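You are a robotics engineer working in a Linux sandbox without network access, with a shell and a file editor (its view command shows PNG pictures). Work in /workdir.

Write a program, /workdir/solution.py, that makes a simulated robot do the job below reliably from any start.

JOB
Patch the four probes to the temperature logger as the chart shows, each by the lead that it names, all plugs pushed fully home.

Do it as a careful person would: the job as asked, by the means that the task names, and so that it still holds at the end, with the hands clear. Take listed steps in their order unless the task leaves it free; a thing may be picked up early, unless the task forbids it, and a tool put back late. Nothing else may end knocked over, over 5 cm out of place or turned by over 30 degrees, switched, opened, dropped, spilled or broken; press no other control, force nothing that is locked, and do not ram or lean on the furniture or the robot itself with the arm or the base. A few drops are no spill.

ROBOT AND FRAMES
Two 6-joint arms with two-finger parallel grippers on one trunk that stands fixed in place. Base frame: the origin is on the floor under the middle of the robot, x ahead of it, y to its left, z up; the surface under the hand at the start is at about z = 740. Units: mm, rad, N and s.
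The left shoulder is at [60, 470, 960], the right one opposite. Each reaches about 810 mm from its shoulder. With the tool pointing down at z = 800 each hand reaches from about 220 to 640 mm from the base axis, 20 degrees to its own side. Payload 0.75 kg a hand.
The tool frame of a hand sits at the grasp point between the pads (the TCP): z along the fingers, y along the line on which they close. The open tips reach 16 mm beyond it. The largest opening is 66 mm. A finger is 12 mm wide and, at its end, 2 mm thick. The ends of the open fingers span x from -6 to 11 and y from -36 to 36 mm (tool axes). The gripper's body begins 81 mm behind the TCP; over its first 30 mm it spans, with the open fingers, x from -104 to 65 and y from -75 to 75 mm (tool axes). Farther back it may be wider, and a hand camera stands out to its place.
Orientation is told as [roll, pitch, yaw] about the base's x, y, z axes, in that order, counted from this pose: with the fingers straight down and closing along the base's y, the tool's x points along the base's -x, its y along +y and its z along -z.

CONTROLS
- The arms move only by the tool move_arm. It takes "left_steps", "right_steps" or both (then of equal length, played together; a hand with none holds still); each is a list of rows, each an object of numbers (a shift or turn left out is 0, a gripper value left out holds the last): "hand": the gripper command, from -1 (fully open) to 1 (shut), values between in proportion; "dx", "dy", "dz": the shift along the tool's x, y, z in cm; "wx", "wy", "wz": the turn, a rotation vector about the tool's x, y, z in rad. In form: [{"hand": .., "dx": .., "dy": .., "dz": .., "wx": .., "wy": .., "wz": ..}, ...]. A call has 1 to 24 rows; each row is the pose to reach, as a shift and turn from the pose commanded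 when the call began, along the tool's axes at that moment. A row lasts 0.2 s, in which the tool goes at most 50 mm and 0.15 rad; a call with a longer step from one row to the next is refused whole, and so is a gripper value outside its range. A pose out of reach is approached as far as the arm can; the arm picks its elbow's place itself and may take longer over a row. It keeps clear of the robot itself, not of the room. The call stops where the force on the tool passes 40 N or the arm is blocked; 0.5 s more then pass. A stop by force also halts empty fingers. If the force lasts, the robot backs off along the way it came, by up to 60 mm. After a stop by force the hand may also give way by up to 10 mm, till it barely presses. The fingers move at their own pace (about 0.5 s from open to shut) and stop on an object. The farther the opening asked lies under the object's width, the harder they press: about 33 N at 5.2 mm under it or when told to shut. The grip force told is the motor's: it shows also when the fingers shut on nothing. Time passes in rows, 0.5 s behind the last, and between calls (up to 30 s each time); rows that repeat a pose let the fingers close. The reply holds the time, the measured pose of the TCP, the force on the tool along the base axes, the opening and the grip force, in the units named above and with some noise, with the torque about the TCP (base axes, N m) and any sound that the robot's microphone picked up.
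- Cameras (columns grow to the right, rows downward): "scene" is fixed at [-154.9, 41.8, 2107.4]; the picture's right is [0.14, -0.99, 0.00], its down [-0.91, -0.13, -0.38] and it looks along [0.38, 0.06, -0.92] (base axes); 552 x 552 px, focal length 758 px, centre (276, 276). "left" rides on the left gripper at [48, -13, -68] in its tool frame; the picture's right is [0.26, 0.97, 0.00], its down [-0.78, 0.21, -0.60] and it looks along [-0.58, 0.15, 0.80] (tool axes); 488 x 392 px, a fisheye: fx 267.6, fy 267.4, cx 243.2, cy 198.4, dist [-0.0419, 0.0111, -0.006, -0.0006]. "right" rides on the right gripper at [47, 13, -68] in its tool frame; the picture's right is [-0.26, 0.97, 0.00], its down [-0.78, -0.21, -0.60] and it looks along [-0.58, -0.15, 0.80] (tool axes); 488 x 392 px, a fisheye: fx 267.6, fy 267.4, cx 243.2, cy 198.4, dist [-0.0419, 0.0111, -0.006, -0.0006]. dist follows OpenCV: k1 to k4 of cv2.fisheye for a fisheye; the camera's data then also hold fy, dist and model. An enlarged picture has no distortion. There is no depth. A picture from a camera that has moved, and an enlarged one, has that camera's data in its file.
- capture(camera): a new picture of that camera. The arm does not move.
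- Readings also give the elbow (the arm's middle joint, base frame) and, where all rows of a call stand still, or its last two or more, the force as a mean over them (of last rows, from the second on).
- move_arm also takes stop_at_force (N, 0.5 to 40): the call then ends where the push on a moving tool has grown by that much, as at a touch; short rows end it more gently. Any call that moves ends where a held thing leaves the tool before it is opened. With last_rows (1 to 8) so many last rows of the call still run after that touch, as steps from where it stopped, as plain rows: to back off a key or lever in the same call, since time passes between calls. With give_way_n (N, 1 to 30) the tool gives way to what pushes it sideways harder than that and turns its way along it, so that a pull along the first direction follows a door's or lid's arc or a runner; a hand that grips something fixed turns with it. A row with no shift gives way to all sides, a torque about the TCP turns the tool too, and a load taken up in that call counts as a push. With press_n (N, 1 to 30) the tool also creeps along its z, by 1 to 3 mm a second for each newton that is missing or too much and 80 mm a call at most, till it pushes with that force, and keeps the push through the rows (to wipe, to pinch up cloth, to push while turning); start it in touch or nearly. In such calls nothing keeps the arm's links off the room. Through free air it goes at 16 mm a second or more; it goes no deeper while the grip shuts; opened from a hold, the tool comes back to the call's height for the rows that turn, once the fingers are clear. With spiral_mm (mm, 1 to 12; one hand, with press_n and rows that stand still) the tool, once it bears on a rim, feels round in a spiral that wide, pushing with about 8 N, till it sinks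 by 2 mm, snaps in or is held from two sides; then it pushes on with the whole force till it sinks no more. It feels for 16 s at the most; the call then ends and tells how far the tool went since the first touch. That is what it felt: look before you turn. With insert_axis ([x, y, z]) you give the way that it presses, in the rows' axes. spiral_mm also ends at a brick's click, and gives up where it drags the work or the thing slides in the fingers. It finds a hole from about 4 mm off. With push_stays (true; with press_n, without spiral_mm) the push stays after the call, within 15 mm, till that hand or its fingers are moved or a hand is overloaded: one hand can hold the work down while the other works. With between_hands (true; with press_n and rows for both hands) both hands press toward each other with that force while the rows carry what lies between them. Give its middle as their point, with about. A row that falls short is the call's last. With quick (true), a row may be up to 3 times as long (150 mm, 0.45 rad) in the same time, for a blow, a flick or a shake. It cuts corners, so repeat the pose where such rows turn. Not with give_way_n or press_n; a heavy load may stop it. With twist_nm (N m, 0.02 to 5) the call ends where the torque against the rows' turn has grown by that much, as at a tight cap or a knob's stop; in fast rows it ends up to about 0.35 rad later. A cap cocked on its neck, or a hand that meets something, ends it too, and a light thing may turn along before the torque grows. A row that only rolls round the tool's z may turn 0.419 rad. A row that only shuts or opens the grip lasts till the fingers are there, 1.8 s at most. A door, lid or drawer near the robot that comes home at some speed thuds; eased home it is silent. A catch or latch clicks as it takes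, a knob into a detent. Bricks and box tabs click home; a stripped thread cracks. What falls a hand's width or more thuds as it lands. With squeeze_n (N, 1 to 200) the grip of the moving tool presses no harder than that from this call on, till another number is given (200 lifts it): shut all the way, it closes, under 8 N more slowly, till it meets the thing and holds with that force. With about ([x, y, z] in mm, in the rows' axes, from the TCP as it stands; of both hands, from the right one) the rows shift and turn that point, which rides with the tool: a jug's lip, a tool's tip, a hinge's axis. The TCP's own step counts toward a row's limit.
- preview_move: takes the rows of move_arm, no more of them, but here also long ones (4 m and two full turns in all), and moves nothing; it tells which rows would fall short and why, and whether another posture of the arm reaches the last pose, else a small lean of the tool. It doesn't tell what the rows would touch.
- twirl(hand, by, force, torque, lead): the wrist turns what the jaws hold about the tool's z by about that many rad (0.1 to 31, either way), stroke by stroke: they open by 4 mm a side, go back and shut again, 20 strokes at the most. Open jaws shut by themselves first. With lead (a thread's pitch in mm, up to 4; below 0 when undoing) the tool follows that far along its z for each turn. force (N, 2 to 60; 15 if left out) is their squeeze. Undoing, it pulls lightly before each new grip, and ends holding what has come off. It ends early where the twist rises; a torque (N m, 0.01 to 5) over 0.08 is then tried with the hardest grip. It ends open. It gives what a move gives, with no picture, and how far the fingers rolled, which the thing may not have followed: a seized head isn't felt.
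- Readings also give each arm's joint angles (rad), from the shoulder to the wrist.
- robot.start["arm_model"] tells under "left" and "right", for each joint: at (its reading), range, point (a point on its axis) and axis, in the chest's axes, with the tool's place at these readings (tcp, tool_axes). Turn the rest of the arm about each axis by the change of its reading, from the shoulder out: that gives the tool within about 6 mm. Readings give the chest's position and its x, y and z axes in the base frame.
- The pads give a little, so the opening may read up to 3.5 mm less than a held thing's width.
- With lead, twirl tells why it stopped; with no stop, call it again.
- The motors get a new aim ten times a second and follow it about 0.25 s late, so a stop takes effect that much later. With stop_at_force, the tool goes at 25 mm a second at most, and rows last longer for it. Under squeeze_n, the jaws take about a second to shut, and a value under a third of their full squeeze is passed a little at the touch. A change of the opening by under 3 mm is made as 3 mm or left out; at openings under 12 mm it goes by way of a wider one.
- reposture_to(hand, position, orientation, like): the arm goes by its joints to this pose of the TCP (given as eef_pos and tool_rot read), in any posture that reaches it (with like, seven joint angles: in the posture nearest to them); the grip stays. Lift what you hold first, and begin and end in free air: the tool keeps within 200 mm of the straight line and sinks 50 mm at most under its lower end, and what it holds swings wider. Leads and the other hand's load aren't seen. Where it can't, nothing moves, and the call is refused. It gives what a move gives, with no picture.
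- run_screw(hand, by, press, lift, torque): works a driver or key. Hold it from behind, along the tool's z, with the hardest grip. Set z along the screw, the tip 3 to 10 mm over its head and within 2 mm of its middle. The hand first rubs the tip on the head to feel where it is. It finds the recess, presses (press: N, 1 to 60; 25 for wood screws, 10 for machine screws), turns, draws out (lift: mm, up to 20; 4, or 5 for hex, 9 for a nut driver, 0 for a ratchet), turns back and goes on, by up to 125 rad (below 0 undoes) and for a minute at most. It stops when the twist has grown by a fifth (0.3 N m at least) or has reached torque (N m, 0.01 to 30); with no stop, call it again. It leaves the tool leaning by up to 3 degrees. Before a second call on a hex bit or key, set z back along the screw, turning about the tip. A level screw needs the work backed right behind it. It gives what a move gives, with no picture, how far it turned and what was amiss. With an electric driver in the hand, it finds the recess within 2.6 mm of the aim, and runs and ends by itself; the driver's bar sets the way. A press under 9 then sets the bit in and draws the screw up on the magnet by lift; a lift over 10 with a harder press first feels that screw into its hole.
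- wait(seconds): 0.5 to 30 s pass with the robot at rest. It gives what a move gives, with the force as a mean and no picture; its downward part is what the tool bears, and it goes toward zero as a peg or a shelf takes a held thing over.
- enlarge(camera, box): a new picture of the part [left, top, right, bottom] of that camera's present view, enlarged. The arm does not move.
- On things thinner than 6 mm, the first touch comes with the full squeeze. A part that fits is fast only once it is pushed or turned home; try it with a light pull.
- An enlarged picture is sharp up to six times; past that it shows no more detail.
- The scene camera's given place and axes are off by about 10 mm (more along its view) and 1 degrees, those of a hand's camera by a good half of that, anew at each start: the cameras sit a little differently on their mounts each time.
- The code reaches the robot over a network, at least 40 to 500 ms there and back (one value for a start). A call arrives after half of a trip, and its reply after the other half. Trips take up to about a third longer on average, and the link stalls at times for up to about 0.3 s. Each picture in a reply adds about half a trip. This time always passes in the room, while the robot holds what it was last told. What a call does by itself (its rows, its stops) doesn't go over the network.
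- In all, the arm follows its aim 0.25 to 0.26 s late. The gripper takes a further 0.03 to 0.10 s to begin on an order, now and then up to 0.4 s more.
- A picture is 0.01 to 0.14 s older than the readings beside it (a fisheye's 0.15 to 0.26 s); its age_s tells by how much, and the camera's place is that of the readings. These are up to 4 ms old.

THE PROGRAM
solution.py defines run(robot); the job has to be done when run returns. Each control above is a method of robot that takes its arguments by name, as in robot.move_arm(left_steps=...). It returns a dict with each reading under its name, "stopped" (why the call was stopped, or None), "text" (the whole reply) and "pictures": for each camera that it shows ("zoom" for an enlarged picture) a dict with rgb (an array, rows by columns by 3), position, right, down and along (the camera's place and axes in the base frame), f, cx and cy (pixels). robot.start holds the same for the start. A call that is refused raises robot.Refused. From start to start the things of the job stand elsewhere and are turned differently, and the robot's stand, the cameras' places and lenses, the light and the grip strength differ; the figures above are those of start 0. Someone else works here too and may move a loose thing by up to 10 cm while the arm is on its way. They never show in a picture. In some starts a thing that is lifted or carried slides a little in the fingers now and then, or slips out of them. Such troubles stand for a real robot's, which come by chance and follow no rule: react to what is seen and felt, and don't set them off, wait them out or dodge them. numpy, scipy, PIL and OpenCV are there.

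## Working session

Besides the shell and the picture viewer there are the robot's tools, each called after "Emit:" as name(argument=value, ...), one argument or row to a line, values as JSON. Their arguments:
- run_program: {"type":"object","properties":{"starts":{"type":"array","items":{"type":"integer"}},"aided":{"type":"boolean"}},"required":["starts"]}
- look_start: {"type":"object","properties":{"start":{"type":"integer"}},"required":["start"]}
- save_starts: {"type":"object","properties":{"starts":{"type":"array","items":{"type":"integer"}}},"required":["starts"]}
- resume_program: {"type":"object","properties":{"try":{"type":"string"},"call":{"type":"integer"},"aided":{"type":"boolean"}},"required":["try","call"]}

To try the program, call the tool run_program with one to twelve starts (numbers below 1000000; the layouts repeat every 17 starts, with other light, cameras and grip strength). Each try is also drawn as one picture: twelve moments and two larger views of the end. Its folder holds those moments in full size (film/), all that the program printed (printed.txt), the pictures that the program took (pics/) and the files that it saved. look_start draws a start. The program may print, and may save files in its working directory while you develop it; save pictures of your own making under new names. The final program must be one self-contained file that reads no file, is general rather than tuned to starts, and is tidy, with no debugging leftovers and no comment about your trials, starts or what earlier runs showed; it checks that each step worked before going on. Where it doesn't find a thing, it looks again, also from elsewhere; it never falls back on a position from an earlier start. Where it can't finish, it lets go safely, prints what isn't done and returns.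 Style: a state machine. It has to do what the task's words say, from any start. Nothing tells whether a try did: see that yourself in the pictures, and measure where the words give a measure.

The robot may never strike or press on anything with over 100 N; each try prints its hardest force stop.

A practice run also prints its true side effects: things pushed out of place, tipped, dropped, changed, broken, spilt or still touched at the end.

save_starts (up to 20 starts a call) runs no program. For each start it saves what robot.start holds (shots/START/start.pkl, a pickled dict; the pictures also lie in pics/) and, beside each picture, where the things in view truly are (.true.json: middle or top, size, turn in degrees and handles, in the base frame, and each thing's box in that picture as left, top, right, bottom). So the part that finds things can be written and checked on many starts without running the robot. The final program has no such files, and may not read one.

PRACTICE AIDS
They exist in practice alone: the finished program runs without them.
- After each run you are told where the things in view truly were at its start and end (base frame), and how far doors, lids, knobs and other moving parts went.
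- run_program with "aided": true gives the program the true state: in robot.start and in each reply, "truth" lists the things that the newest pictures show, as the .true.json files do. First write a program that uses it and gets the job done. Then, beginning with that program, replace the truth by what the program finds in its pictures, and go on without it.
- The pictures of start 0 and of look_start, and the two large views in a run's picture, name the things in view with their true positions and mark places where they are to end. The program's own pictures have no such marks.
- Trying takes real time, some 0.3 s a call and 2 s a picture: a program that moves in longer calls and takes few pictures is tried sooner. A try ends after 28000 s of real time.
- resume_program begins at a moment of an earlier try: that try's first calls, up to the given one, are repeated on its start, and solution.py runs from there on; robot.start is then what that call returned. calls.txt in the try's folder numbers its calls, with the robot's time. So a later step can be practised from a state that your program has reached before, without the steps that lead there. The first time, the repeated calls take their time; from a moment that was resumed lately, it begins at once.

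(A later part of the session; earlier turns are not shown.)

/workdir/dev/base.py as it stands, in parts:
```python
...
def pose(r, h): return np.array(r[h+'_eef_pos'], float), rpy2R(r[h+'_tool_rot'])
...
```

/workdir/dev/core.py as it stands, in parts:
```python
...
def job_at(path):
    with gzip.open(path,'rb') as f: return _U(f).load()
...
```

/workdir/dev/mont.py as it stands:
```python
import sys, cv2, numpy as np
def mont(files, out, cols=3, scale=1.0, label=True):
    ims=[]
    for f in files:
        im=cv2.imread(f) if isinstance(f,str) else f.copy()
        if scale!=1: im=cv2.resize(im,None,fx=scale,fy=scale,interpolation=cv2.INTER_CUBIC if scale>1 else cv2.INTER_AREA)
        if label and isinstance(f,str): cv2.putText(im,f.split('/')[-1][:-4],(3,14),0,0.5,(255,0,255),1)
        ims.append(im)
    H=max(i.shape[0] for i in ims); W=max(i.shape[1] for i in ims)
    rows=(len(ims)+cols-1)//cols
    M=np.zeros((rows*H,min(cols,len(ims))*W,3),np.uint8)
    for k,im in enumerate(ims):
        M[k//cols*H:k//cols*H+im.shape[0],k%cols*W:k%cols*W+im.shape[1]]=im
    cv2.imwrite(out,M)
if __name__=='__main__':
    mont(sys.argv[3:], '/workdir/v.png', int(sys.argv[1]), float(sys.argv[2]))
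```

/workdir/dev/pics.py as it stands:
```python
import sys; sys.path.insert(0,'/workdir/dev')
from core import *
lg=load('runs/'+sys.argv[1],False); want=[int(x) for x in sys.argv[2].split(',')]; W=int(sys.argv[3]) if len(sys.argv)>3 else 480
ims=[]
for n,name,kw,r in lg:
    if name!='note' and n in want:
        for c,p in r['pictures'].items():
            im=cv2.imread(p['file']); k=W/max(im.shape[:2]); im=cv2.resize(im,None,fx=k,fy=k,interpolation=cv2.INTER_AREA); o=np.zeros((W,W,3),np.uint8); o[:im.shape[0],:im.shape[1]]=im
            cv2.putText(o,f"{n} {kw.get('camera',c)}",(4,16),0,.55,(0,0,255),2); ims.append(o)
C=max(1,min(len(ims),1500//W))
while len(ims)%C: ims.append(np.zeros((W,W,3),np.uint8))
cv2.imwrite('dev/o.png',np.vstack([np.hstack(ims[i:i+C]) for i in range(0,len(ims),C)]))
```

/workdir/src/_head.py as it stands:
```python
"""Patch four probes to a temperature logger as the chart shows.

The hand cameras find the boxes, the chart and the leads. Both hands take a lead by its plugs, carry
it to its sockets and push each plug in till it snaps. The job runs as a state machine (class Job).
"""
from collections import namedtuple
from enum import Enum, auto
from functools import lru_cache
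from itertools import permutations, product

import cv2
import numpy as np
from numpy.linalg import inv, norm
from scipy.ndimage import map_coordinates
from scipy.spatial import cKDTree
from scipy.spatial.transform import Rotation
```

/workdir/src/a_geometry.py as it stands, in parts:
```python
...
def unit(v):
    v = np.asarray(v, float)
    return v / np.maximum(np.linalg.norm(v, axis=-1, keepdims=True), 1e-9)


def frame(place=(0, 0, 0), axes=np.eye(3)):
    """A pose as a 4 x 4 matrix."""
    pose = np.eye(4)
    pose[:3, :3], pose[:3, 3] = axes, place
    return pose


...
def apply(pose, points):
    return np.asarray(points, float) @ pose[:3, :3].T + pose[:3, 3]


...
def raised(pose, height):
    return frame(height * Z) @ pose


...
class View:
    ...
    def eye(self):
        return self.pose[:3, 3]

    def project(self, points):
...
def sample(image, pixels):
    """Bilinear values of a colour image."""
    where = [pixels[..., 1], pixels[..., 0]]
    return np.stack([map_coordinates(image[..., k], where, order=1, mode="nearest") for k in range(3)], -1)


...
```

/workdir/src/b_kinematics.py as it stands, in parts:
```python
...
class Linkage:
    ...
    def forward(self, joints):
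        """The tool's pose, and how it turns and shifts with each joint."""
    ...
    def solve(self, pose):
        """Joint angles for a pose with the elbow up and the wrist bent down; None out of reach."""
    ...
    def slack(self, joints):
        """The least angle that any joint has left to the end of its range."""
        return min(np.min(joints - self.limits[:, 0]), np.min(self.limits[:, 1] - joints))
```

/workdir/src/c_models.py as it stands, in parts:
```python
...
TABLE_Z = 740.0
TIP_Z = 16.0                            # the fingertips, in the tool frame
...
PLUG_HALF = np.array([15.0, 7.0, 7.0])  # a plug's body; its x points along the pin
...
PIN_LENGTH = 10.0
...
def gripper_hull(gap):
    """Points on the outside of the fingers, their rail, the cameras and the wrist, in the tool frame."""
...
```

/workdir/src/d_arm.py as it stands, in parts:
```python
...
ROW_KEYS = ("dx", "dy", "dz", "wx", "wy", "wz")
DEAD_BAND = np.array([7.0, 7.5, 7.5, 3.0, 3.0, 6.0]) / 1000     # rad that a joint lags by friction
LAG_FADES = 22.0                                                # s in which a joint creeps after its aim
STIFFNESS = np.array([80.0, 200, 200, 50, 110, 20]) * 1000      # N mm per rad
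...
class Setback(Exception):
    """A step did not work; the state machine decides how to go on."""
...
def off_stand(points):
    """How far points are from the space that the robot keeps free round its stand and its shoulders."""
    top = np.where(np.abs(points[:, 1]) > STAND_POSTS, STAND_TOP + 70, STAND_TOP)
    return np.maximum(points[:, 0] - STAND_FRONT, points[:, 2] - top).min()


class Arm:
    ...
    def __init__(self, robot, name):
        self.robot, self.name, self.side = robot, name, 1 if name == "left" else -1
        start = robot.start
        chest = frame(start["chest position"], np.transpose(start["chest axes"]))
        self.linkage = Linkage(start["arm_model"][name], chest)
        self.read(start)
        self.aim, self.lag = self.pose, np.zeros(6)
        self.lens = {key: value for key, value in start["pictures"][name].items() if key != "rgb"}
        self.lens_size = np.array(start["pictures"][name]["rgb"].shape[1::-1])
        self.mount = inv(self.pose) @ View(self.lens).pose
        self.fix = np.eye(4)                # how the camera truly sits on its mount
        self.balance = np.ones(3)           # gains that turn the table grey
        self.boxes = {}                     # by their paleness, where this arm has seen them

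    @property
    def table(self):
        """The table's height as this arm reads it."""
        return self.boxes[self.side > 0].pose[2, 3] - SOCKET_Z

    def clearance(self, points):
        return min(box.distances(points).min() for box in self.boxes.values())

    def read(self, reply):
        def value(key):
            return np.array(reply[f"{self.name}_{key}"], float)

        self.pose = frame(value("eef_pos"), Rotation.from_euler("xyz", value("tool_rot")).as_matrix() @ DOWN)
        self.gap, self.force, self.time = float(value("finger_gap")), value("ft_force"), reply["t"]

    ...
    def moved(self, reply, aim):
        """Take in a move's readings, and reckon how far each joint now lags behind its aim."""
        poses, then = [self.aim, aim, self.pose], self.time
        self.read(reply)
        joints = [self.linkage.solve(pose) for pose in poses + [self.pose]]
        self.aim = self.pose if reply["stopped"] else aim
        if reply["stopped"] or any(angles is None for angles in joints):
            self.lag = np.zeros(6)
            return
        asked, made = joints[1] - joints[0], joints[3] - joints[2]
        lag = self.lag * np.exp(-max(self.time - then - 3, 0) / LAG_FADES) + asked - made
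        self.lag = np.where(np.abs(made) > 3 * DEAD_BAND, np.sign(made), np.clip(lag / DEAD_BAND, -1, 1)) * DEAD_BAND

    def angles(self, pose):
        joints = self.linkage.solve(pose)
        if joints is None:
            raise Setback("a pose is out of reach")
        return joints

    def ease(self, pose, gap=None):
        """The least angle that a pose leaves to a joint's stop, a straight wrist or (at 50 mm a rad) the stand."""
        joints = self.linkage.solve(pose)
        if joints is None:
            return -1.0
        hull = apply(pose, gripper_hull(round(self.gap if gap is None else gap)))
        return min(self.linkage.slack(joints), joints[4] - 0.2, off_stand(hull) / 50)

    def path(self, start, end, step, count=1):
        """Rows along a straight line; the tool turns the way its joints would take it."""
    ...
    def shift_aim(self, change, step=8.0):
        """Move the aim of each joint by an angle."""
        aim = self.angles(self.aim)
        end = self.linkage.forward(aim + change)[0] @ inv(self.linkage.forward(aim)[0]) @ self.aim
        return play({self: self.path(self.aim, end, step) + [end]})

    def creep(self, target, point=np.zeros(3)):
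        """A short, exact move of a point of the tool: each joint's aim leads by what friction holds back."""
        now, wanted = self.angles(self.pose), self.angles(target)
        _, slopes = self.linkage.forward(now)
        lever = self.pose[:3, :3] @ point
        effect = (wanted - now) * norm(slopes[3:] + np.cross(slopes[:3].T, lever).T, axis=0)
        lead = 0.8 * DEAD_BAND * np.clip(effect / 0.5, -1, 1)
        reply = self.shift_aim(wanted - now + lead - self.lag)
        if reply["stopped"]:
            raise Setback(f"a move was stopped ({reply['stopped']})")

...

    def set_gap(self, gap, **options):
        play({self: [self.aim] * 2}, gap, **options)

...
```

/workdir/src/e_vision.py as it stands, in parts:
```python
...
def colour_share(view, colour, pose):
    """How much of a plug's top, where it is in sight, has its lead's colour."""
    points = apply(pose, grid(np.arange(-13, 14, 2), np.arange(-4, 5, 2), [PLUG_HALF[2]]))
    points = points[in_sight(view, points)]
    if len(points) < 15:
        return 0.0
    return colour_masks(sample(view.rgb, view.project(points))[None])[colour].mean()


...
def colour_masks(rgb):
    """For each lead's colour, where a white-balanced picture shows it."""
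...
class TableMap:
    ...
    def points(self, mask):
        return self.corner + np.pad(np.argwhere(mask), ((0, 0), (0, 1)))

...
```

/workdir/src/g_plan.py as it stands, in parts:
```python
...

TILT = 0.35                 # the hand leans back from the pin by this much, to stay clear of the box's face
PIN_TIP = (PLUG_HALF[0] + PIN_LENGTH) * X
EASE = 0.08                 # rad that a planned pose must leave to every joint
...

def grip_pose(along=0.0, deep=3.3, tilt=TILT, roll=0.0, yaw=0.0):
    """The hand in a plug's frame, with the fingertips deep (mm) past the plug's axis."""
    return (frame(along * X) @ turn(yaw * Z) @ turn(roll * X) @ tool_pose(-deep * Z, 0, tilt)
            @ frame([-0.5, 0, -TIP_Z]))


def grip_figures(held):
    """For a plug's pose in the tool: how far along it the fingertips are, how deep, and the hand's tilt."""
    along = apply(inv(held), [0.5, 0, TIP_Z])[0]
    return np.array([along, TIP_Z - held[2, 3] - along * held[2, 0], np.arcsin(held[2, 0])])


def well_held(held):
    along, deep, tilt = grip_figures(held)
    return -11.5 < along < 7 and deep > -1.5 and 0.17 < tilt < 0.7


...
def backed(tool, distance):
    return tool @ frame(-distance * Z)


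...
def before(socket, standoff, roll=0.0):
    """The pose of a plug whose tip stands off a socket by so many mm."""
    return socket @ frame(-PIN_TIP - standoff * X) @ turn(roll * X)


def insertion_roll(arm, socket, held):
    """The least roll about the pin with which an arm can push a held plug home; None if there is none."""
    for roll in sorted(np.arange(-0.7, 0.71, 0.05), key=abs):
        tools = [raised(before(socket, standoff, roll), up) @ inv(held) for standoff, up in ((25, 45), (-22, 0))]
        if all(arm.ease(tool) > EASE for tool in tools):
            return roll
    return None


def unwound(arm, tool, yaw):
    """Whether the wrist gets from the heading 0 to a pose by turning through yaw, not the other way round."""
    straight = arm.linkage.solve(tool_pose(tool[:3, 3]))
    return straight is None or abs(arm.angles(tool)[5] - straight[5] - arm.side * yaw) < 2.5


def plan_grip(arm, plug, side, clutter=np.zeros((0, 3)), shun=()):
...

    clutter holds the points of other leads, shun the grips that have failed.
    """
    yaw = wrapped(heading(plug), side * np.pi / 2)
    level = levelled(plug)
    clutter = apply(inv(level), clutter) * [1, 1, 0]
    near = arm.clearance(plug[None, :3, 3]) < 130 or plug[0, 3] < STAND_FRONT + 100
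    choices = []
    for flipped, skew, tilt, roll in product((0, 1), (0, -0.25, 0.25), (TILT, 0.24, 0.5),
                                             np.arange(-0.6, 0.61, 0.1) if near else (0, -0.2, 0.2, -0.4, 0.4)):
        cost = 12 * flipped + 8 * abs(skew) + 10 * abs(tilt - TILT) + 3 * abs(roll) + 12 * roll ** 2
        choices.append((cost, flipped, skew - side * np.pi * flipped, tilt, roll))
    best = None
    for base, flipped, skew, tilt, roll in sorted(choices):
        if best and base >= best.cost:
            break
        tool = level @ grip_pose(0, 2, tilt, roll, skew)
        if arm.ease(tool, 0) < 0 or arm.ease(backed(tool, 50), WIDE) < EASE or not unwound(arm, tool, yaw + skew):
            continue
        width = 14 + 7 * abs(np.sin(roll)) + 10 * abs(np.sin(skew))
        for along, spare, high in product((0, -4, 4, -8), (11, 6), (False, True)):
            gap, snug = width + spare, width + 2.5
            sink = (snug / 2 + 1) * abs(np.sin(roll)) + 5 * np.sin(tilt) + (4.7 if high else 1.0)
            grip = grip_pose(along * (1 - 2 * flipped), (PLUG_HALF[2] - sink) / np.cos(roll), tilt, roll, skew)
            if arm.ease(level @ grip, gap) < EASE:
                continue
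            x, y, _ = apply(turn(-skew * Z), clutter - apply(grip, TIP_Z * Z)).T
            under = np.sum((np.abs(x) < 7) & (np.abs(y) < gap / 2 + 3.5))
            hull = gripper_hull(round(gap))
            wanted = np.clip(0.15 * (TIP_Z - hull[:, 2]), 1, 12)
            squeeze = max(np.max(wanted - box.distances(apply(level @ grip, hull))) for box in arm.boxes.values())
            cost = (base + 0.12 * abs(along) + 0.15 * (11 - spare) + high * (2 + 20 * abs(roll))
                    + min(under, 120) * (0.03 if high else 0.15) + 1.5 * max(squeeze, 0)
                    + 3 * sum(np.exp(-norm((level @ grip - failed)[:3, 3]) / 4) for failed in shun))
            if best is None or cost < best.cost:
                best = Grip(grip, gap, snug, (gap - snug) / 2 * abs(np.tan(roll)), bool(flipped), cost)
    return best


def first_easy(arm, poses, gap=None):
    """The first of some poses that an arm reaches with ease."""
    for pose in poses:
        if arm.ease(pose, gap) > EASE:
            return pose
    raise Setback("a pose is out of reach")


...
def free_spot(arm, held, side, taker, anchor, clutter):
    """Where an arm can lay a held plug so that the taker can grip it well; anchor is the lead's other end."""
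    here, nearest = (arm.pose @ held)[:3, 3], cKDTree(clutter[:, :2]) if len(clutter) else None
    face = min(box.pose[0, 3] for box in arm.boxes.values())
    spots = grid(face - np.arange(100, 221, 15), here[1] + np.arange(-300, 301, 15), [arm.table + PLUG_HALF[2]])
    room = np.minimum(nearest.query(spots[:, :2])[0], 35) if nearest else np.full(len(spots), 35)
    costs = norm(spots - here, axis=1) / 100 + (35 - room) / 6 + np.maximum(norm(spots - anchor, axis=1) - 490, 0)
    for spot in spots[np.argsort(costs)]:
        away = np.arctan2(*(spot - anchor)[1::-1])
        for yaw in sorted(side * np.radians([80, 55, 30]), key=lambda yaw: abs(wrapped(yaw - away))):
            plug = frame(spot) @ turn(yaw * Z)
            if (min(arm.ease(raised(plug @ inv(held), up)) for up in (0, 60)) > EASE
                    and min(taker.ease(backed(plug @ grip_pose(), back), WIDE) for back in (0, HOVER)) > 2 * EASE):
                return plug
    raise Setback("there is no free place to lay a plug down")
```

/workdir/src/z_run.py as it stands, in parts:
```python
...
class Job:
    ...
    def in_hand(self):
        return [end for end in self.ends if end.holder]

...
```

View /workdir/dev/o.png

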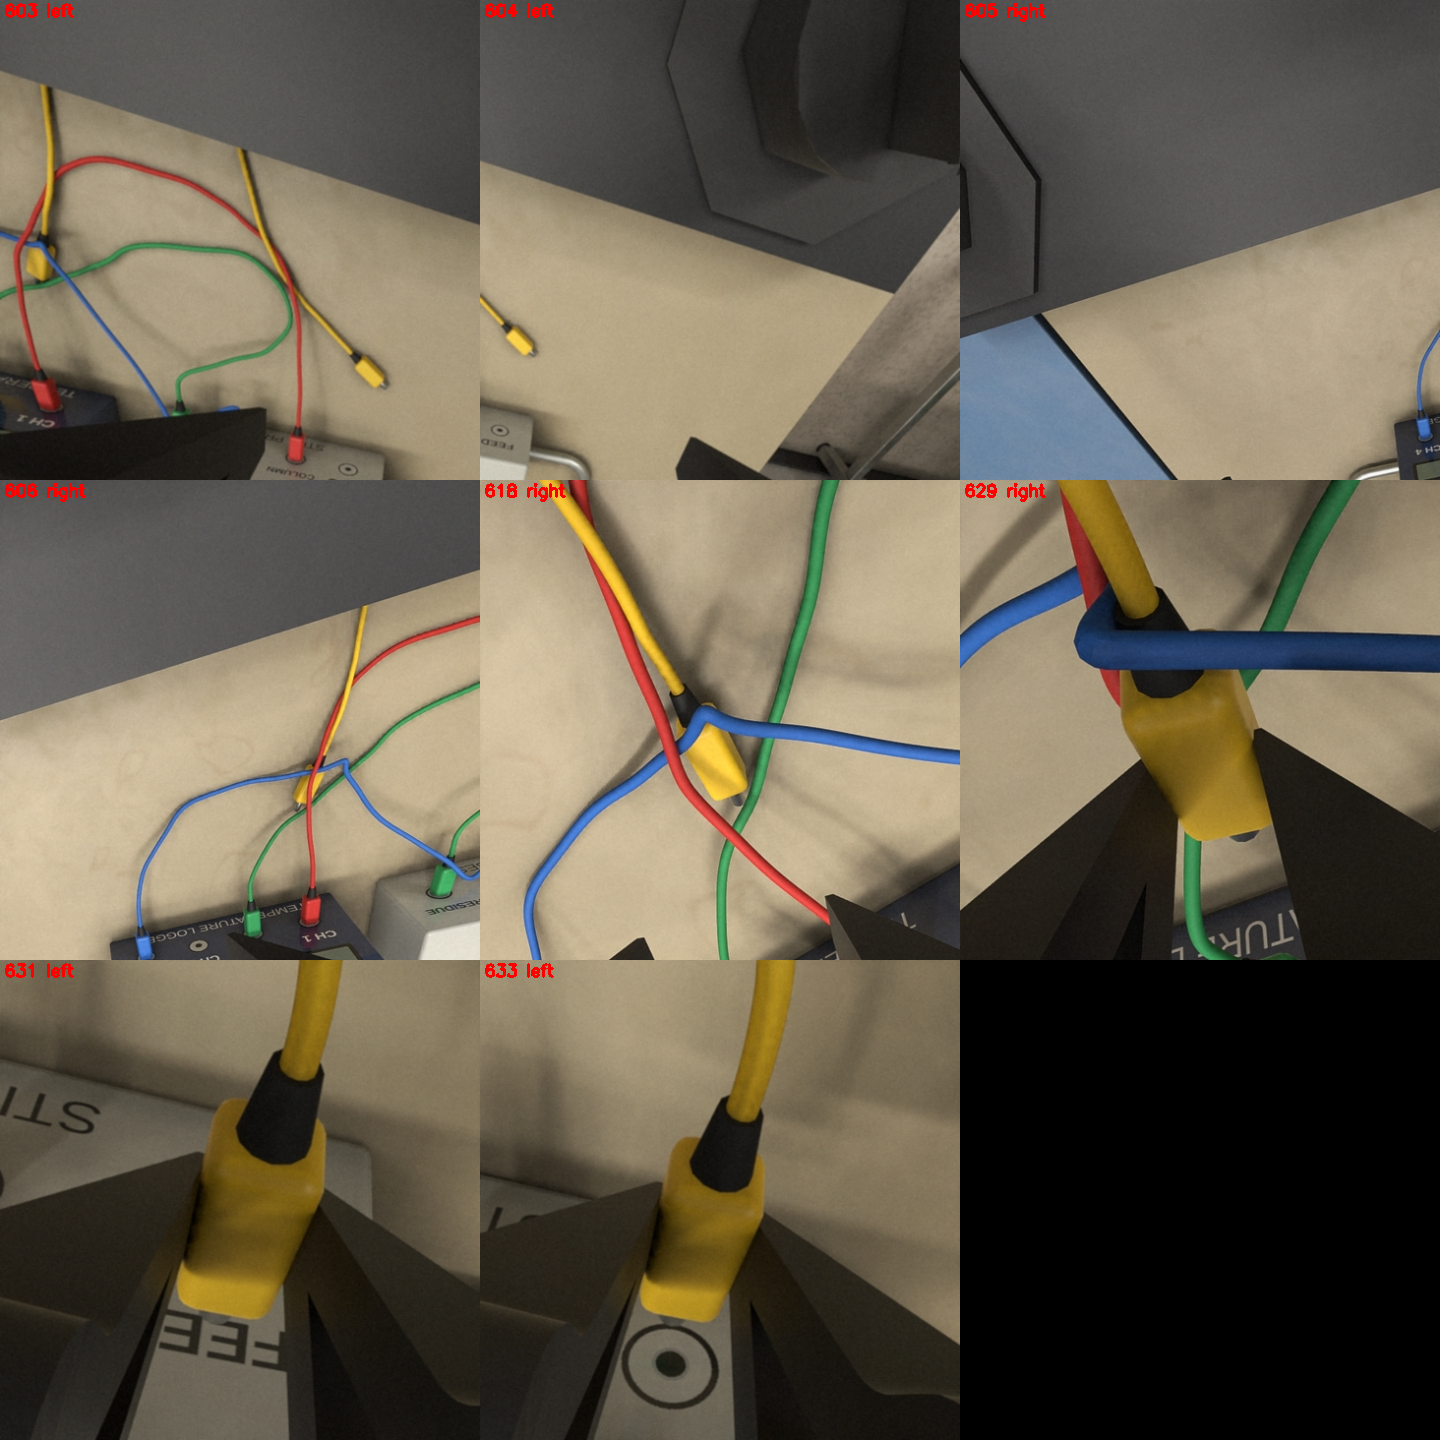

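```bash
cd /workdir && awk -F'[][]' '($2>=214 && $2<=220)||($2>=282 && $2<=296)||($2>=375 && $2<=382)' runs/016_start11/debug.txt | cut -c1-150; python3 dev/pics.py 016_start11 218,220,284,294,296,376,378,380,382 400
```

```text
[214] BRING the green plug for socket 2 of the logger
[215] held [-2.   0.4 12.8] [-1.9  3.5 10. ] -0.02 12.7 0.41 1.0
[216] held [-0.2 -0.5 13.1] [ 0.3  2.8 19.1] 0.02 12.7 0.5 1.0
[217] ALIGN the green plug for socket 4 of the probe box
[218] held [-1.5  0.3 12.1] [-1.3  4.2 10.6] -0.04 12.7 0.61 1.0
[220] held [-1.9  0.4 12.7] [-1.8  3.6  9.6] -0.01 12.7 0.5 1.0
[220] ring [ 0.4 -1.3  0.3] 0.9 39 tip [-7.2  2.4  4.7] [-0.1 -2.1  0.1] F [-2.1  2.1  2. ]
[220] LAY_DOWN the green plug for socket 4 of the probe box
[282] held [-5.6  0.7 16.2] [-5.8  1.5 16.9] 0.07 12.7 0.55 0.5
[282] ring [0.  0.1 0. ] 0.78 46 tip [-4.7  2.7 -1.8] [ 0.6  0.4 -0. ] F [-2.7  3.5  0.7]
[284] held [-5.5  0.7 16. ] [-5.8  1.7 16.8] 0.07 12.7 0.56 0.5
[284] ring [-0.1 -0.2 -0.1] 0.76 45 tip [-3.1  0.4  0.4] [ 0.1 -0.1 -0. ] F [-1.8  1.9 -0.4]
[284] PUSH the green plug for socket 4 of the probe box
[285] press 3 1 [4.4 1.9 0.7] [-7.2  5.4  1.3] None None
[286] press 7.38 3 [ 5.9  1.2 -0.6] [-10.9   6.4   1.3] None None
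[287] press 8.9 6 [ 6.9  0.8 -0.8] [-13.6   6.9   2.4] None None
[288] press 9.87 10 [ 8.1  0.7 -0.7] [-15.3   4.2   1.2] None None
[289] press 10.0 14 [ 8.4  0.7 -0.9] [-18.8   7.2   0.2] None None
[290] press 10.0 18 [ 9.3  0.6 -1. ] [-25.9   8.4  -0.8] None None
[291] press 10.0 22 [ 9.8  0.3 -0.7] [-26.    4.8  -0.9] None None
[292] press 10.0 26 [13.2  0.4 -1.1] [-28.6   4.6  -6.1] snap None
[293] press 13.22 0 [12.9  0.8 -1.1] [-1.6  1.8 -0.6] None None
[294] held [-5.   0.7 15.8] [-5.1  1.9 19.3] 0.06 12.7 0.6 0.44
[294] SETBACK the green plug for socket 4 of the probe box is not to be made out in the fingers
[294] RECOVER the green plug for socket 4 of the probe box
[295] LIFT None
[295] BRING None
[296] held [-5.3  0.7 15.9] [-5.5  1.8 18.3] 0.07 12.7 0.54 0.46
[296] LAY_DOWN the green plug for socket 4 of the probe box
[375] BRING None
[376] held [-2.4 -0.7 18.5] [-3.5 -1.4 18.6] -0.0 12.7 0.64 1.0
[377] ALIGN the red plug for socket 1 of the logger
[378] held [-2.2 -0.6 18.5] [-3.4 -1.4 18.7] 0.04 12.7 0.63 1.0
[380] held [-2.5 -0.7 18.6] [-3.6 -1.5 18.4] 0.01 12.7 0.69 1.0
[380] ring [-0.1 -0.1 -0.1] 0.95 22 tip [-18.4  -0.9   1. ] [-0.4  0.1  0.3] F [ -6.  -11.1   1.9]
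[382] held [-2.4 -0.8 18.6] [-3.6 -1.5 18.5] 0.01 12.7 0.68 1.0
[382] ring [-0.2 -0.1 -0.3] 1.0 20 tip [-8.6  3.9  4.2] [ 0.5 -0.1 -0.3] F [ -6.6 -11.7   1.1]
[382] LAY_DOWN the red plug for socket 1 of the logger
```

View /workdir/dev/o.png

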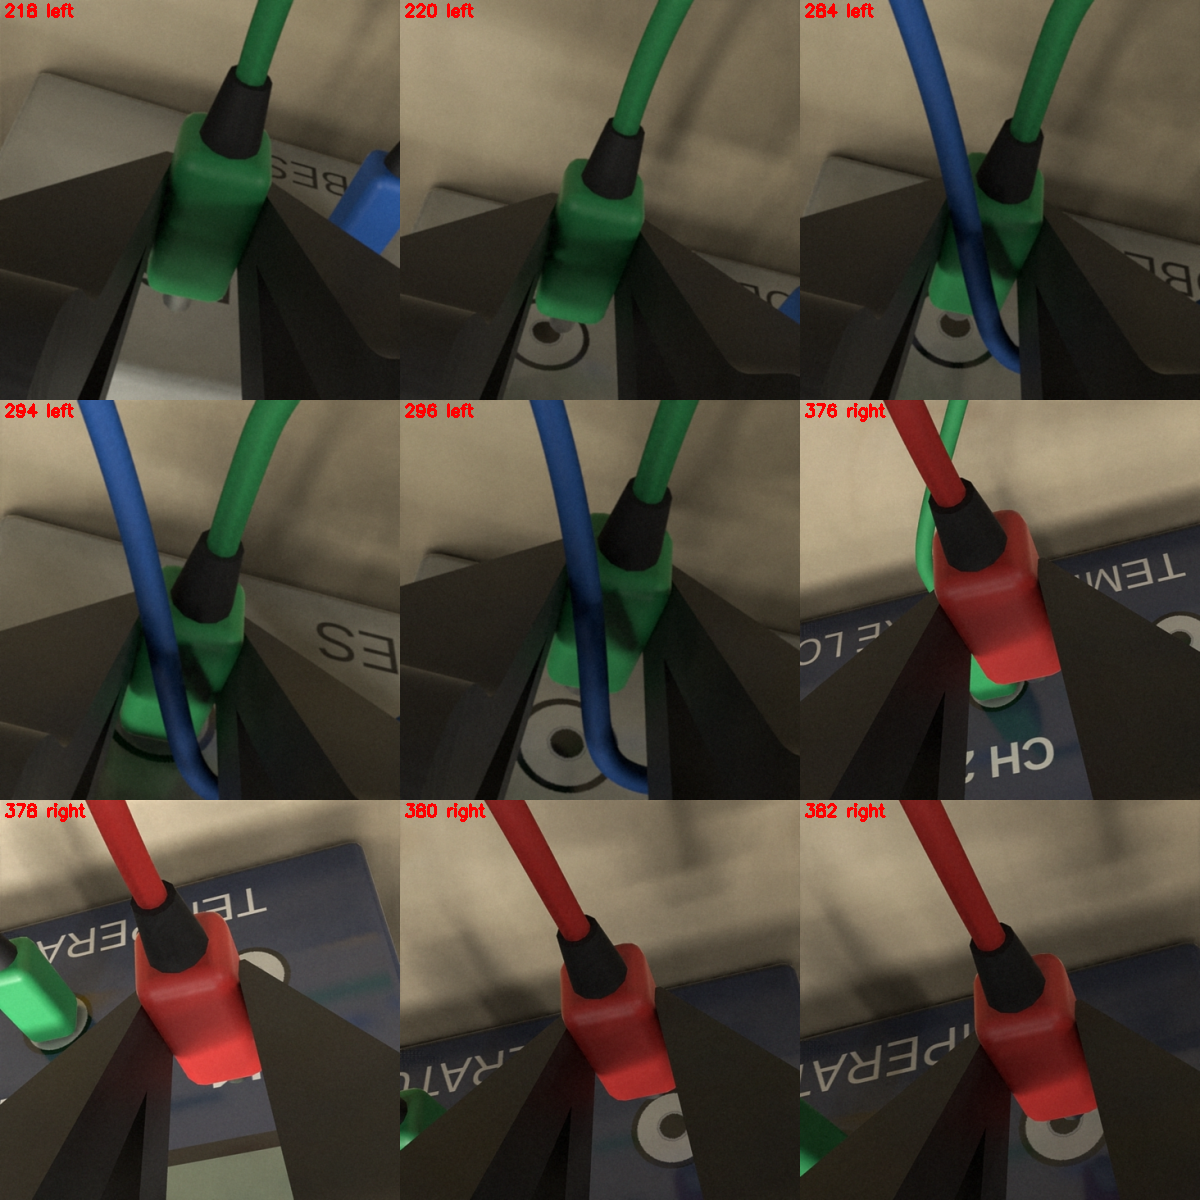

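```bash
cd /workdir && awk -F'[][]' '($2>=520 && $2<=566)' runs/016_start5/debug.txt | cut -c1-170 | head -40; ls runs/016_start5/states | sort -n | tail -8; awk -F'[][]' '($2>=60 && $2<=112)' runs/016_start0/debug.txt | cut -c1-150 | head -40
```

```text
[520] press 7.01 3 [ 5.3 -0.6 -1.9] [-10.5  -8.2   2.2] None None
[521] press 8.26 6 [ 6.6 -0.9 -1.8] [-12.4  -7.4   0.3] None None
[522] press 9.55 10 [ 7.5 -1.1 -1.9] [-17.8  -8.3   0.8] None None
[523] press 10.0 14 [ 8.  -1.3 -1.9] [-20.1  -5.9  -0.5] None None
[524] press 10.0 18 [ 8.7 -1.6 -1.9] [-25.6  -8.8   1. ] None None
[525] press 10.0 22 [ 9.3 -1.7 -2. ] [-26.5  -6.1  -0.7] None None
[526] press 10.0 26 [ 9.6 -1.9 -2. ] [-30.   -5.   -2.3] None None
[527] press 10.0 30 [12.2 -0.5 -2. ] [ 3.3  2.1 -1.2] snap stopped in row 4 (right hand): the arm was blocked; the commanded pose is now the measured one
[528] held [-0.4 -0.5 16. ] [-0.8  0.3 23.2] -0.0 12.9 0.76 1.0
[528] ring [-0.5 -0.5 -0.6] 1.0 12 tip [12.2 -0.4 -2.8] [-0.8  1.6  1.2] F [ 3.3  2.1 -1.2]
[528] RELEASE the yellow plug for socket 3 of the logger
[531] seat fit 0.68 [ 1.3 -0.9  1.4]
[531] seated 9.74
[532] BRING None
[532] SURVEY None
[537] seen [('r', 1, array([272., 460., 760.])), ('r', -1, array([311., -98., 765.]))]
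[537] PICK None
[540] lying [260.1 451.9 747.9] [-2.3 -3.7 90.9] 0.83 1.0
[540] grip [ 0.5  0.  -4.1] [ -0.    0.  -20.1] 25.0 0.0 262.1
[542] lying [257.2 447.5 746.6] [-2.8 -3.7 90. ] 0.91 1.0
[545] lying [255.8 445.  747.4] [-2.4 -3.  89.9] 0.87 1.0
[546] at [ 0.9 -1.3 -1.3] [ 0.7 -2.5  9. ]
[547] gap 12.9
[547] PICK the red plug for socket 2 of the probe box
[550] lying [294.9 -94.  744.4] [  2.2  -2.2 -74.3] 0.8 1.0
[550] grip [ 0.5  0.  -4.1] [ -0.    0.  -20.1] 25.0 0.0 203.92
[552] lying [289.2 -93.2 744.3] [  3.6  -2.8 -73.2] 0.85 1.0
[555] lying [286.8 -93.  745.2] [  4.2  -2.9 -72.9] 0.87 1.0
[556] at [-0.1  0.2 -2.5] [-0.6  4.3  5.9]
[557] gap 12.9
[557] LIFT the red plug for socket 1 of the logger
[557] SETBACK a pose is out of reach
[557] RECOVER the red plug for socket 1 of the logger
[557] LIFT None
[557] SETBACK a pose is out of reach
[557] RECOVER None
[557] LIFT None
[557] SETBACK a pose is out of reach
[557] RECOVER None
[557] LIFT None
528_release.pkl
532_bring.pkl
532_survey.pkl
537_pick.pkl
547_pick.pkl
557_finish.pkl
557_lift.pkl
557_recover.pkl
[60] gap 15.2
[60] PICK the yellow plug for socket 1 of the probe box
[63] lying [ 481.8 -169.3  740.5] [  3.1  -1.8 -95.4] 0.89 1.0
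[63] grip [ 3.6  0.  -3.4] [180.    0.  -28.6] 25.0 13.98 55.35
[65] lying [ 474.  -170.5  739.8] [  2.6   0.  -95.5] 0.91 1.0
[68] lying [ 472.8 -170.1  741.9] [  2.6  -0.7 -94.8] 0.9 1.0
[69] at [ 1.5 -0.6 -3.6] [-8.3 -5.1  9.1]
[70] gap 12.9
[70] LAY_DOWN the yellow plug for socket 3 of the logger
[72] laid [ 390.2 -108.9  767.7] [-1.6 -1.7  2.3]
[75] LIFT None
[76] BRING None
[77] held [-3.7  0.5 17.4] [-4.3 -0.8  8.7] 0.06 12.9 0.55 1.0
[77] LAY_DOWN the yellow plug for socket 1 of the probe box
[79] laid [389.7 306.7 756. ] [-0.3 -0.2  2.1]
[82] LIFT None
[82] BRING None
[82] SURVEY None
[87] seen [('y', 1, array([385., 318., 753.])), ('y', -1, array([ 428., -191.,  766.])), ('r', 1, array([261., 369., 753.])), ('r', -1, array([ 292., 
[87] PICK None
[90] lying [479.5 291.4 747.6] [-1.8 -3.2 89.5] 0.87 1.0
[90] grip [0.5 0.1 0.5] [-14.3 -22.9 -20.1] 25.2 24.01 8.31
[92] lying [479.9 290.1 747.4] [-1.5 -3.6 89.5] 0.9 1.0
[95] lying [479.6 289.4 748.1] [-1.4 -3.4 89.3] 0.84 1.0
[96] pre [ 5.2  0.6 -8.5] [-13.3   2.9  11.3]
[98] at [ 5.6 -0.9 -6.6] [-20.6   3.   20. ]
[99] gap 10.9
[99] PICK the blue plug for socket 3 of the probe box
[102] lying [ 444.9 -249.3  744.8] [  3.3  -1.1 -92.3] 0.79 1.0
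[102] grip [ 0.5  0.  -4.1] [ -0.    0.  -20.1] 25.0 0.0 142.78
[104] lying [ 438.5 -249.8  743.2] [  4.2  -2.  -91.2] 0.84 1.0
[107] lying [ 436.8 -248.5  744.5] [  4.6  -2.  -90.9] 0.84 1.0
[108] at [-0.2  1.3 -2.9] [0.7 0.8 6.7]
[109] gap 12.9
[109] LIFT the blue plug for socket 4 of the logger
[110] BRING the blue plug for socket 4 of the logger
[110] SETBACK the blue plug for socket 3 of the probe box has slipped out
[110] RECOVER the blue plug for socket 4 of the logger
```

```bash
cd /workdir && cat > dev/t14.py <<'E'
import sys; sys.path.insert(0,'/workdir/dev')
from core import *
job=job_at('runs/016_start5/states/557_lift.pkl')
for end in job.in_hand():
    arm=end.holder; print(end,arm.name,arm.aim[:3,3],arm.pose[:3,3],arm.table)
    for back in (0,12,25,50,100):
        p=backed(arm.aim,back); j=arm.linkage.solve(p); print(back,j,arm.linkage.slack(j),off_stand(apply(p,gripper_hull(13))))
    print(arm.linkage.limits.T)
E
python3 dev/t14.py
```

```text
the red plug for socket 2 of the probe box left [254.469 447.091 757.723] [257.4 438.8 759.3] 752.822341402343
0 [ 0.451  0.272  2.599 -0.662  0.547  2.63 ] 0.42401493390705536 2.009284488085598
12 [ 0.468  0.223  2.593 -0.602  0.593  2.579] 0.4756946230293675 2.1312599733649336
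25 [ 0.487  0.172  2.585 -0.547  0.647  2.533] 0.5217033366506283 2.7792204497607145
50 [ 0.522  0.082  2.562 -0.466  0.753  2.467] 0.5449366703153782 3.0333360440927777
100 [ 0.587 -0.065  2.489 -0.365  0.969  2.395] 0.6173705854021763 28.30215565918138
[[-3.054 -1.815  0.035 -3.054 -1.833 -3.054]
 [ 3.054  1.222  3.107  3.054  2.199  3.054]]
the red plug for socket 1 of the logger right [285.033 -92.647 750.877] [285.8 -87.7 758.4] 758.2615744660318
0 [ 1.135  0.802  1.446 -0.244  1.185  2.538] 0.4201561262488277 16.785812174091973
12 [ 1.14   0.787  1.43  -0.24   1.216  2.534] 0.43512346089567966 15.709964960448133
25 [ 1.146  0.772  1.41  -0.235  1.251  2.531] 0.45003903656909283 15.709964960448133
50 [ 1.157  0.747  1.366 -0.227  1.32   2.524] 0.4747360603911036 25.185477719788082
100 [ 1.178  0.715  1.253 -0.215  1.466  2.51 ] 0.506827095734509 51.22230587886119
[[-3.054 -1.815  0.035 -3.054 -1.833 -3.054]
 [ 3.054  1.222  3.107  3.054  2.199  3.054]]
```

```bash
cd /workdir && cp -r src src_016 && python3 - <<'E'
import re
def sub(path,old,new,count=1):
    s=open(path).read(); assert s.count(old)>=1,(path,old); open(path,'w').write(s.replace(old,new,count))
p='src/d_arm.py'
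sub(p,'''DEAD_BAND = np.array([7.0, 7.5, 7.5, 3.0, 3.0, 6.0]) / 1000     # rad that a joint lags by friction
''','''DEAD_BAND = np.array([4.5, 4.3, 6.5, 2.0, 2.0, 3.5]) / 1000     # rad that a joint lags by friction,
LOADED_BAND = np.array([0, 0.015, 0, 0, 0, 0]) / 1000           # and more for each mm that the arm reaches out
''')
sub(p,'''        self.aim, self.lag = self.pose, np.zeros(6)
''','''        self.aim = self.pose
        self.lag = self.sag = np.zeros(6)   # what the joints are behind their aims, by friction and otherwise
''')
sub(p,'''        self.balance = np.ones(3)           # gains that turn the table grey
''','''        self.balance = np.ones(3)           # gains that turn the table grey
        self.bias = 2.8 * unit(TIP_Z * Z - self.mount[:3, 3])   # blur shrinks a plug, so it looks farther off
        self.floor = TABLE_Z + PLUG_HALF[2]                     # the height that this arm reads for a lying plug
''')
sub(p,'''    def clearance(self, points):''','''    @property
    def band(self):
        return DEAD_BAND + LOADED_BAND * norm((self.pose[:3, 3] - self.linkage.points[1])[:2])

    def clearance(self, points):''')
sub(p,'''            self.lag = np.zeros(6)
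            return''','''            self.lag = self.sag = np.zeros(6)
            return''')
sub(p,'''        self.lag = np.where(np.abs(made) > 3 * DEAD_BAND, np.sign(made), np.clip(lag / DEAD_BAND, -1, 1)) * DEAD_BAND
''','''        self.lag = np.where(np.abs(made) > 0.02, np.sign(made), np.clip(lag / self.band, -1, 1)) * self.band
        self.sag = joints[1] - joints[3] - self.lag
''')
s=open(p).read()
a=s.index('    def creep('); b=s.index('    def set_gap(')
s=s[:a]+'''    def slopes(self, point):
        """How the tool turns, and a point of it shifts, with each joint."""
        _, slopes = self.linkage.forward(self.angles(self.pose))
        slopes[3:] += np.cross(slopes[:3].T, self.pose[:3, :3] @ point).T
        return slopes

    def creep(self, target, point, way):
        """A short, exact move of a point of the tool; along way it may be less exact.

        A joint's aim leads by what friction holds back. That is least certain where a joint turns
        back, so the three heavy joints stay still when the others can do nearly as well.
        """
        weights = np.diag([70.0] * 3 + [1.0] * 3)
        weights[3:, 3:] -= 0.6 * np.outer(way, way)
        effects = weights @ self.slopes(point)
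        wanted = effects @ (self.angles(target) - self.angles(self.pose))
        plans = []
        for heavy in product((False, True), repeat=3):
            moving, step = np.r_[heavy, [True] * 3], np.zeros(6)
            step[moving] = np.linalg.lstsq(effects[:, moving], wanted, rcond=None)[0]
            doubt = moving * np.where(step * self.lag > 0, 0.001, 0.003) * norm(effects, axis=0)
            plans.append((np.hypot(norm(effects @ step - wanted), norm(doubt)), step, moving))
        _, step, moving = min(plans, key=lambda plan: plan[0])
        lead = self.band * np.clip(step * norm(effects, axis=0) / 0.4, -1, 1)
        reply = self.shift_aim(moving * (step + lead - self.lag))
        if reply["stopped"]:
            raise Setback(f"a move was stopped ({reply['stopped']})")

    def press(self, target, point, way, force):
        """Move along way to a pose, and aim so far beyond it that a point of the tool pushes with a force."""
        wanted, slopes, sag = self.angles(target), self.slopes(point)[3:], self.sag
        lead = self.band * np.clip((wanted - self.angles(frame(-3 * way) @ target)) / 0.002, -1, 1)
        reply = self.shift_aim(wanted + sag + lead + force @ slopes / STIFFNESS - self.angles(self.aim), 4)
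        if not reply["stopped"]:
            self.sag = sag
        return reply

'''+s[b:]
open(p,'w').write(s)

p='src/g_plan.py'
sub(p,'TILT = 0.35  ','TILT = 0.40  ')
sub(p,'PIN_TIP = (PLUG','ALONG = -3.0                # mm from the middle of a plug toward its pin where the fingertips take it\nPIN_TIP = (PLUG')
sub(p,'def grip_pose(along=0.0,','def grip_pose(along=ALONG,')
sub(p,'''    along, deep, tilt = grip_figures(held)
    return -11.5 < along < 7 and deep > -1.5 and 0.17 < tilt < 0.7
''','''    along, deep, tilt = grip_figures(held)
    return -12 < along < 9 and deep > -0.5 and tilt < 0.8
''')
s=open(p).read()
a=s.index('def insertion_roll('); b=s.index('def unwound(')
s=s[:a]+'''def insertion_roll(arm, socket, pale, held):
    """The least roll about the pin with which an arm can push a held plug home; None if there is none."""
    top = arm.boxes[pale].high[2]
    for roll in sorted(np.arange(-0.7, 0.71, 0.05), key=abs):
        hull = apply(before(np.eye(4), -PIN_LENGTH, roll) @ inv(held), gripper_hull(13))
        tools = [raised(before(socket, standoff, roll), up) @ inv(held) for standoff, up in ((25, 45), (-22, 0))]
        if np.all((hull[:, 0] < -1) | (hull[:, 2] > top + 2)) and all(arm.ease(tool, 13) > EASE for tool in tools):
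            return roll
    return None


'''+s[b:]
open(p,'w').write(s)
sub(p,'(TILT, 0.24, 0.5)','(TILT, 0.27, 0.52)')
sub(p,'''        for along, spare, high in product((0, -4, 4, -8), (11, 6), (False, True)):''','''        for along, spare, high in product(ALONG + np.array([0, -4, 4, 8]), (11, 6), (False, True)):''')
sub(p,'0.12 * abs(along) +','0.12 * abs(along - ALONG) +')
sub(p,'''    """The first of some poses that an arm reaches with ease."""
    for pose in poses:
        if arm.ease(pose, gap) > EASE:
            return pose
    raise Setback("a pose is out of reach")
''','''    """The first of some poses that an arm reaches with ease, or else the easiest."""
    best = 0.0, None
    for pose in poses:
        best = max(best, (arm.ease(pose, gap), pose), key=lambda choice: choice[0])
        if best[0] > EASE:
            break
    if best[1] is None:
        raise Setback("a pose is out of reach")
    return best[1]
''')
sub(p,'[arm.table + PLUG_HALF[2]])','[arm.floor])')

p='src/e_vision.py'
sub(p,'''    """How much of a plug's top, where it is in sight, has its lead's colour."""''','''    """How much of a plug's top has its lead's colour, where neither a finger nor another lead hides it."""''')
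sub(p,'''    return colour_masks(sample(view.rgb, view.project(points))[None])[colour].mean()
''','''    masks = colour_masks(sample(view.rgb, view.project(points))[None])
    covered = np.any([mask for name, mask in masks.items() if name != colour], 0)
    return masks[colour].mean() / max(1 - covered.mean(), 0.4)
''')
E
python3 dev/t11.py 2>&1 | tail -5; cat dev/t11.py
```

```text
Traceback (most recent call last):
  File "/workdir/dev/t11.py", line 3, in <module>
    data=pickle.load(open('layouts.pkl','rb')); L,R=arms_of(shot(0))
                     ~~~~^^^^^^^^^^^^^^^^^^^^
FileNotFoundError: [Errno 2] No such file or directory: 'layouts.pkl'
from core import *
import time
data=pickle.load(open('layouts.pkl','rb')); L,R=arms_of(shot(0))
t=time.time()
for k,(pb,lb,found) in data.items():
    line=f'{k:2d}'
    for a in (L,R): a.boxes={True:Box(pb,True),False:Box(lb,False)}
    for (c,s),P in found.items():
        a=(L,R)[s]; P=P.copy(); P[2,3]=a.table+7
        for dx in ((0,-8) if P[0,3]<260 else (0,)):
            Q=frame([dx,0,0])@P; g=plan_grip(a,Q,a.side)
            if g is None: line+=f' {c[0]}{s}:NONE({Q[0,3]:.0f})'
            elif g.cost>.5:
                e=Rotation.from_matrix(g.tool[:3,:3]@DOWN).as_euler('ZXY'); line+=f' {c[0]}{s}(x{Q[0,3]:.0f} d{a.clearance(Q[None,:3,3]):.0f} y{e[0]:.1f} r{e[1]:.1f} t{-e[2]:.2f} g{g.gap:.0f} c{g.cost:.0f})'
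    print(line)
print(time.time()-t)
for x in (215,205,200,195,190):
  for yaw in (1.3,1.57,1.85):
    for a,y in ((L,360),(R,-179)):
        Q=frame([x,y,a.table+7])@turn(a.side*yaw*Z); g=plan_grip(a,Q,a.side)
        e=g and Rotation.from_matrix(g.tool[:3,:3]@DOWN).as_euler('ZXY')
        print(x,yaw,a.name,g and f'y{e[0]:.1f} r{e[1]:.1f} t{-e[2]:.2f} g{g.gap:.0f} c{g.cost:.0f}',end=' | ')
  print()
```

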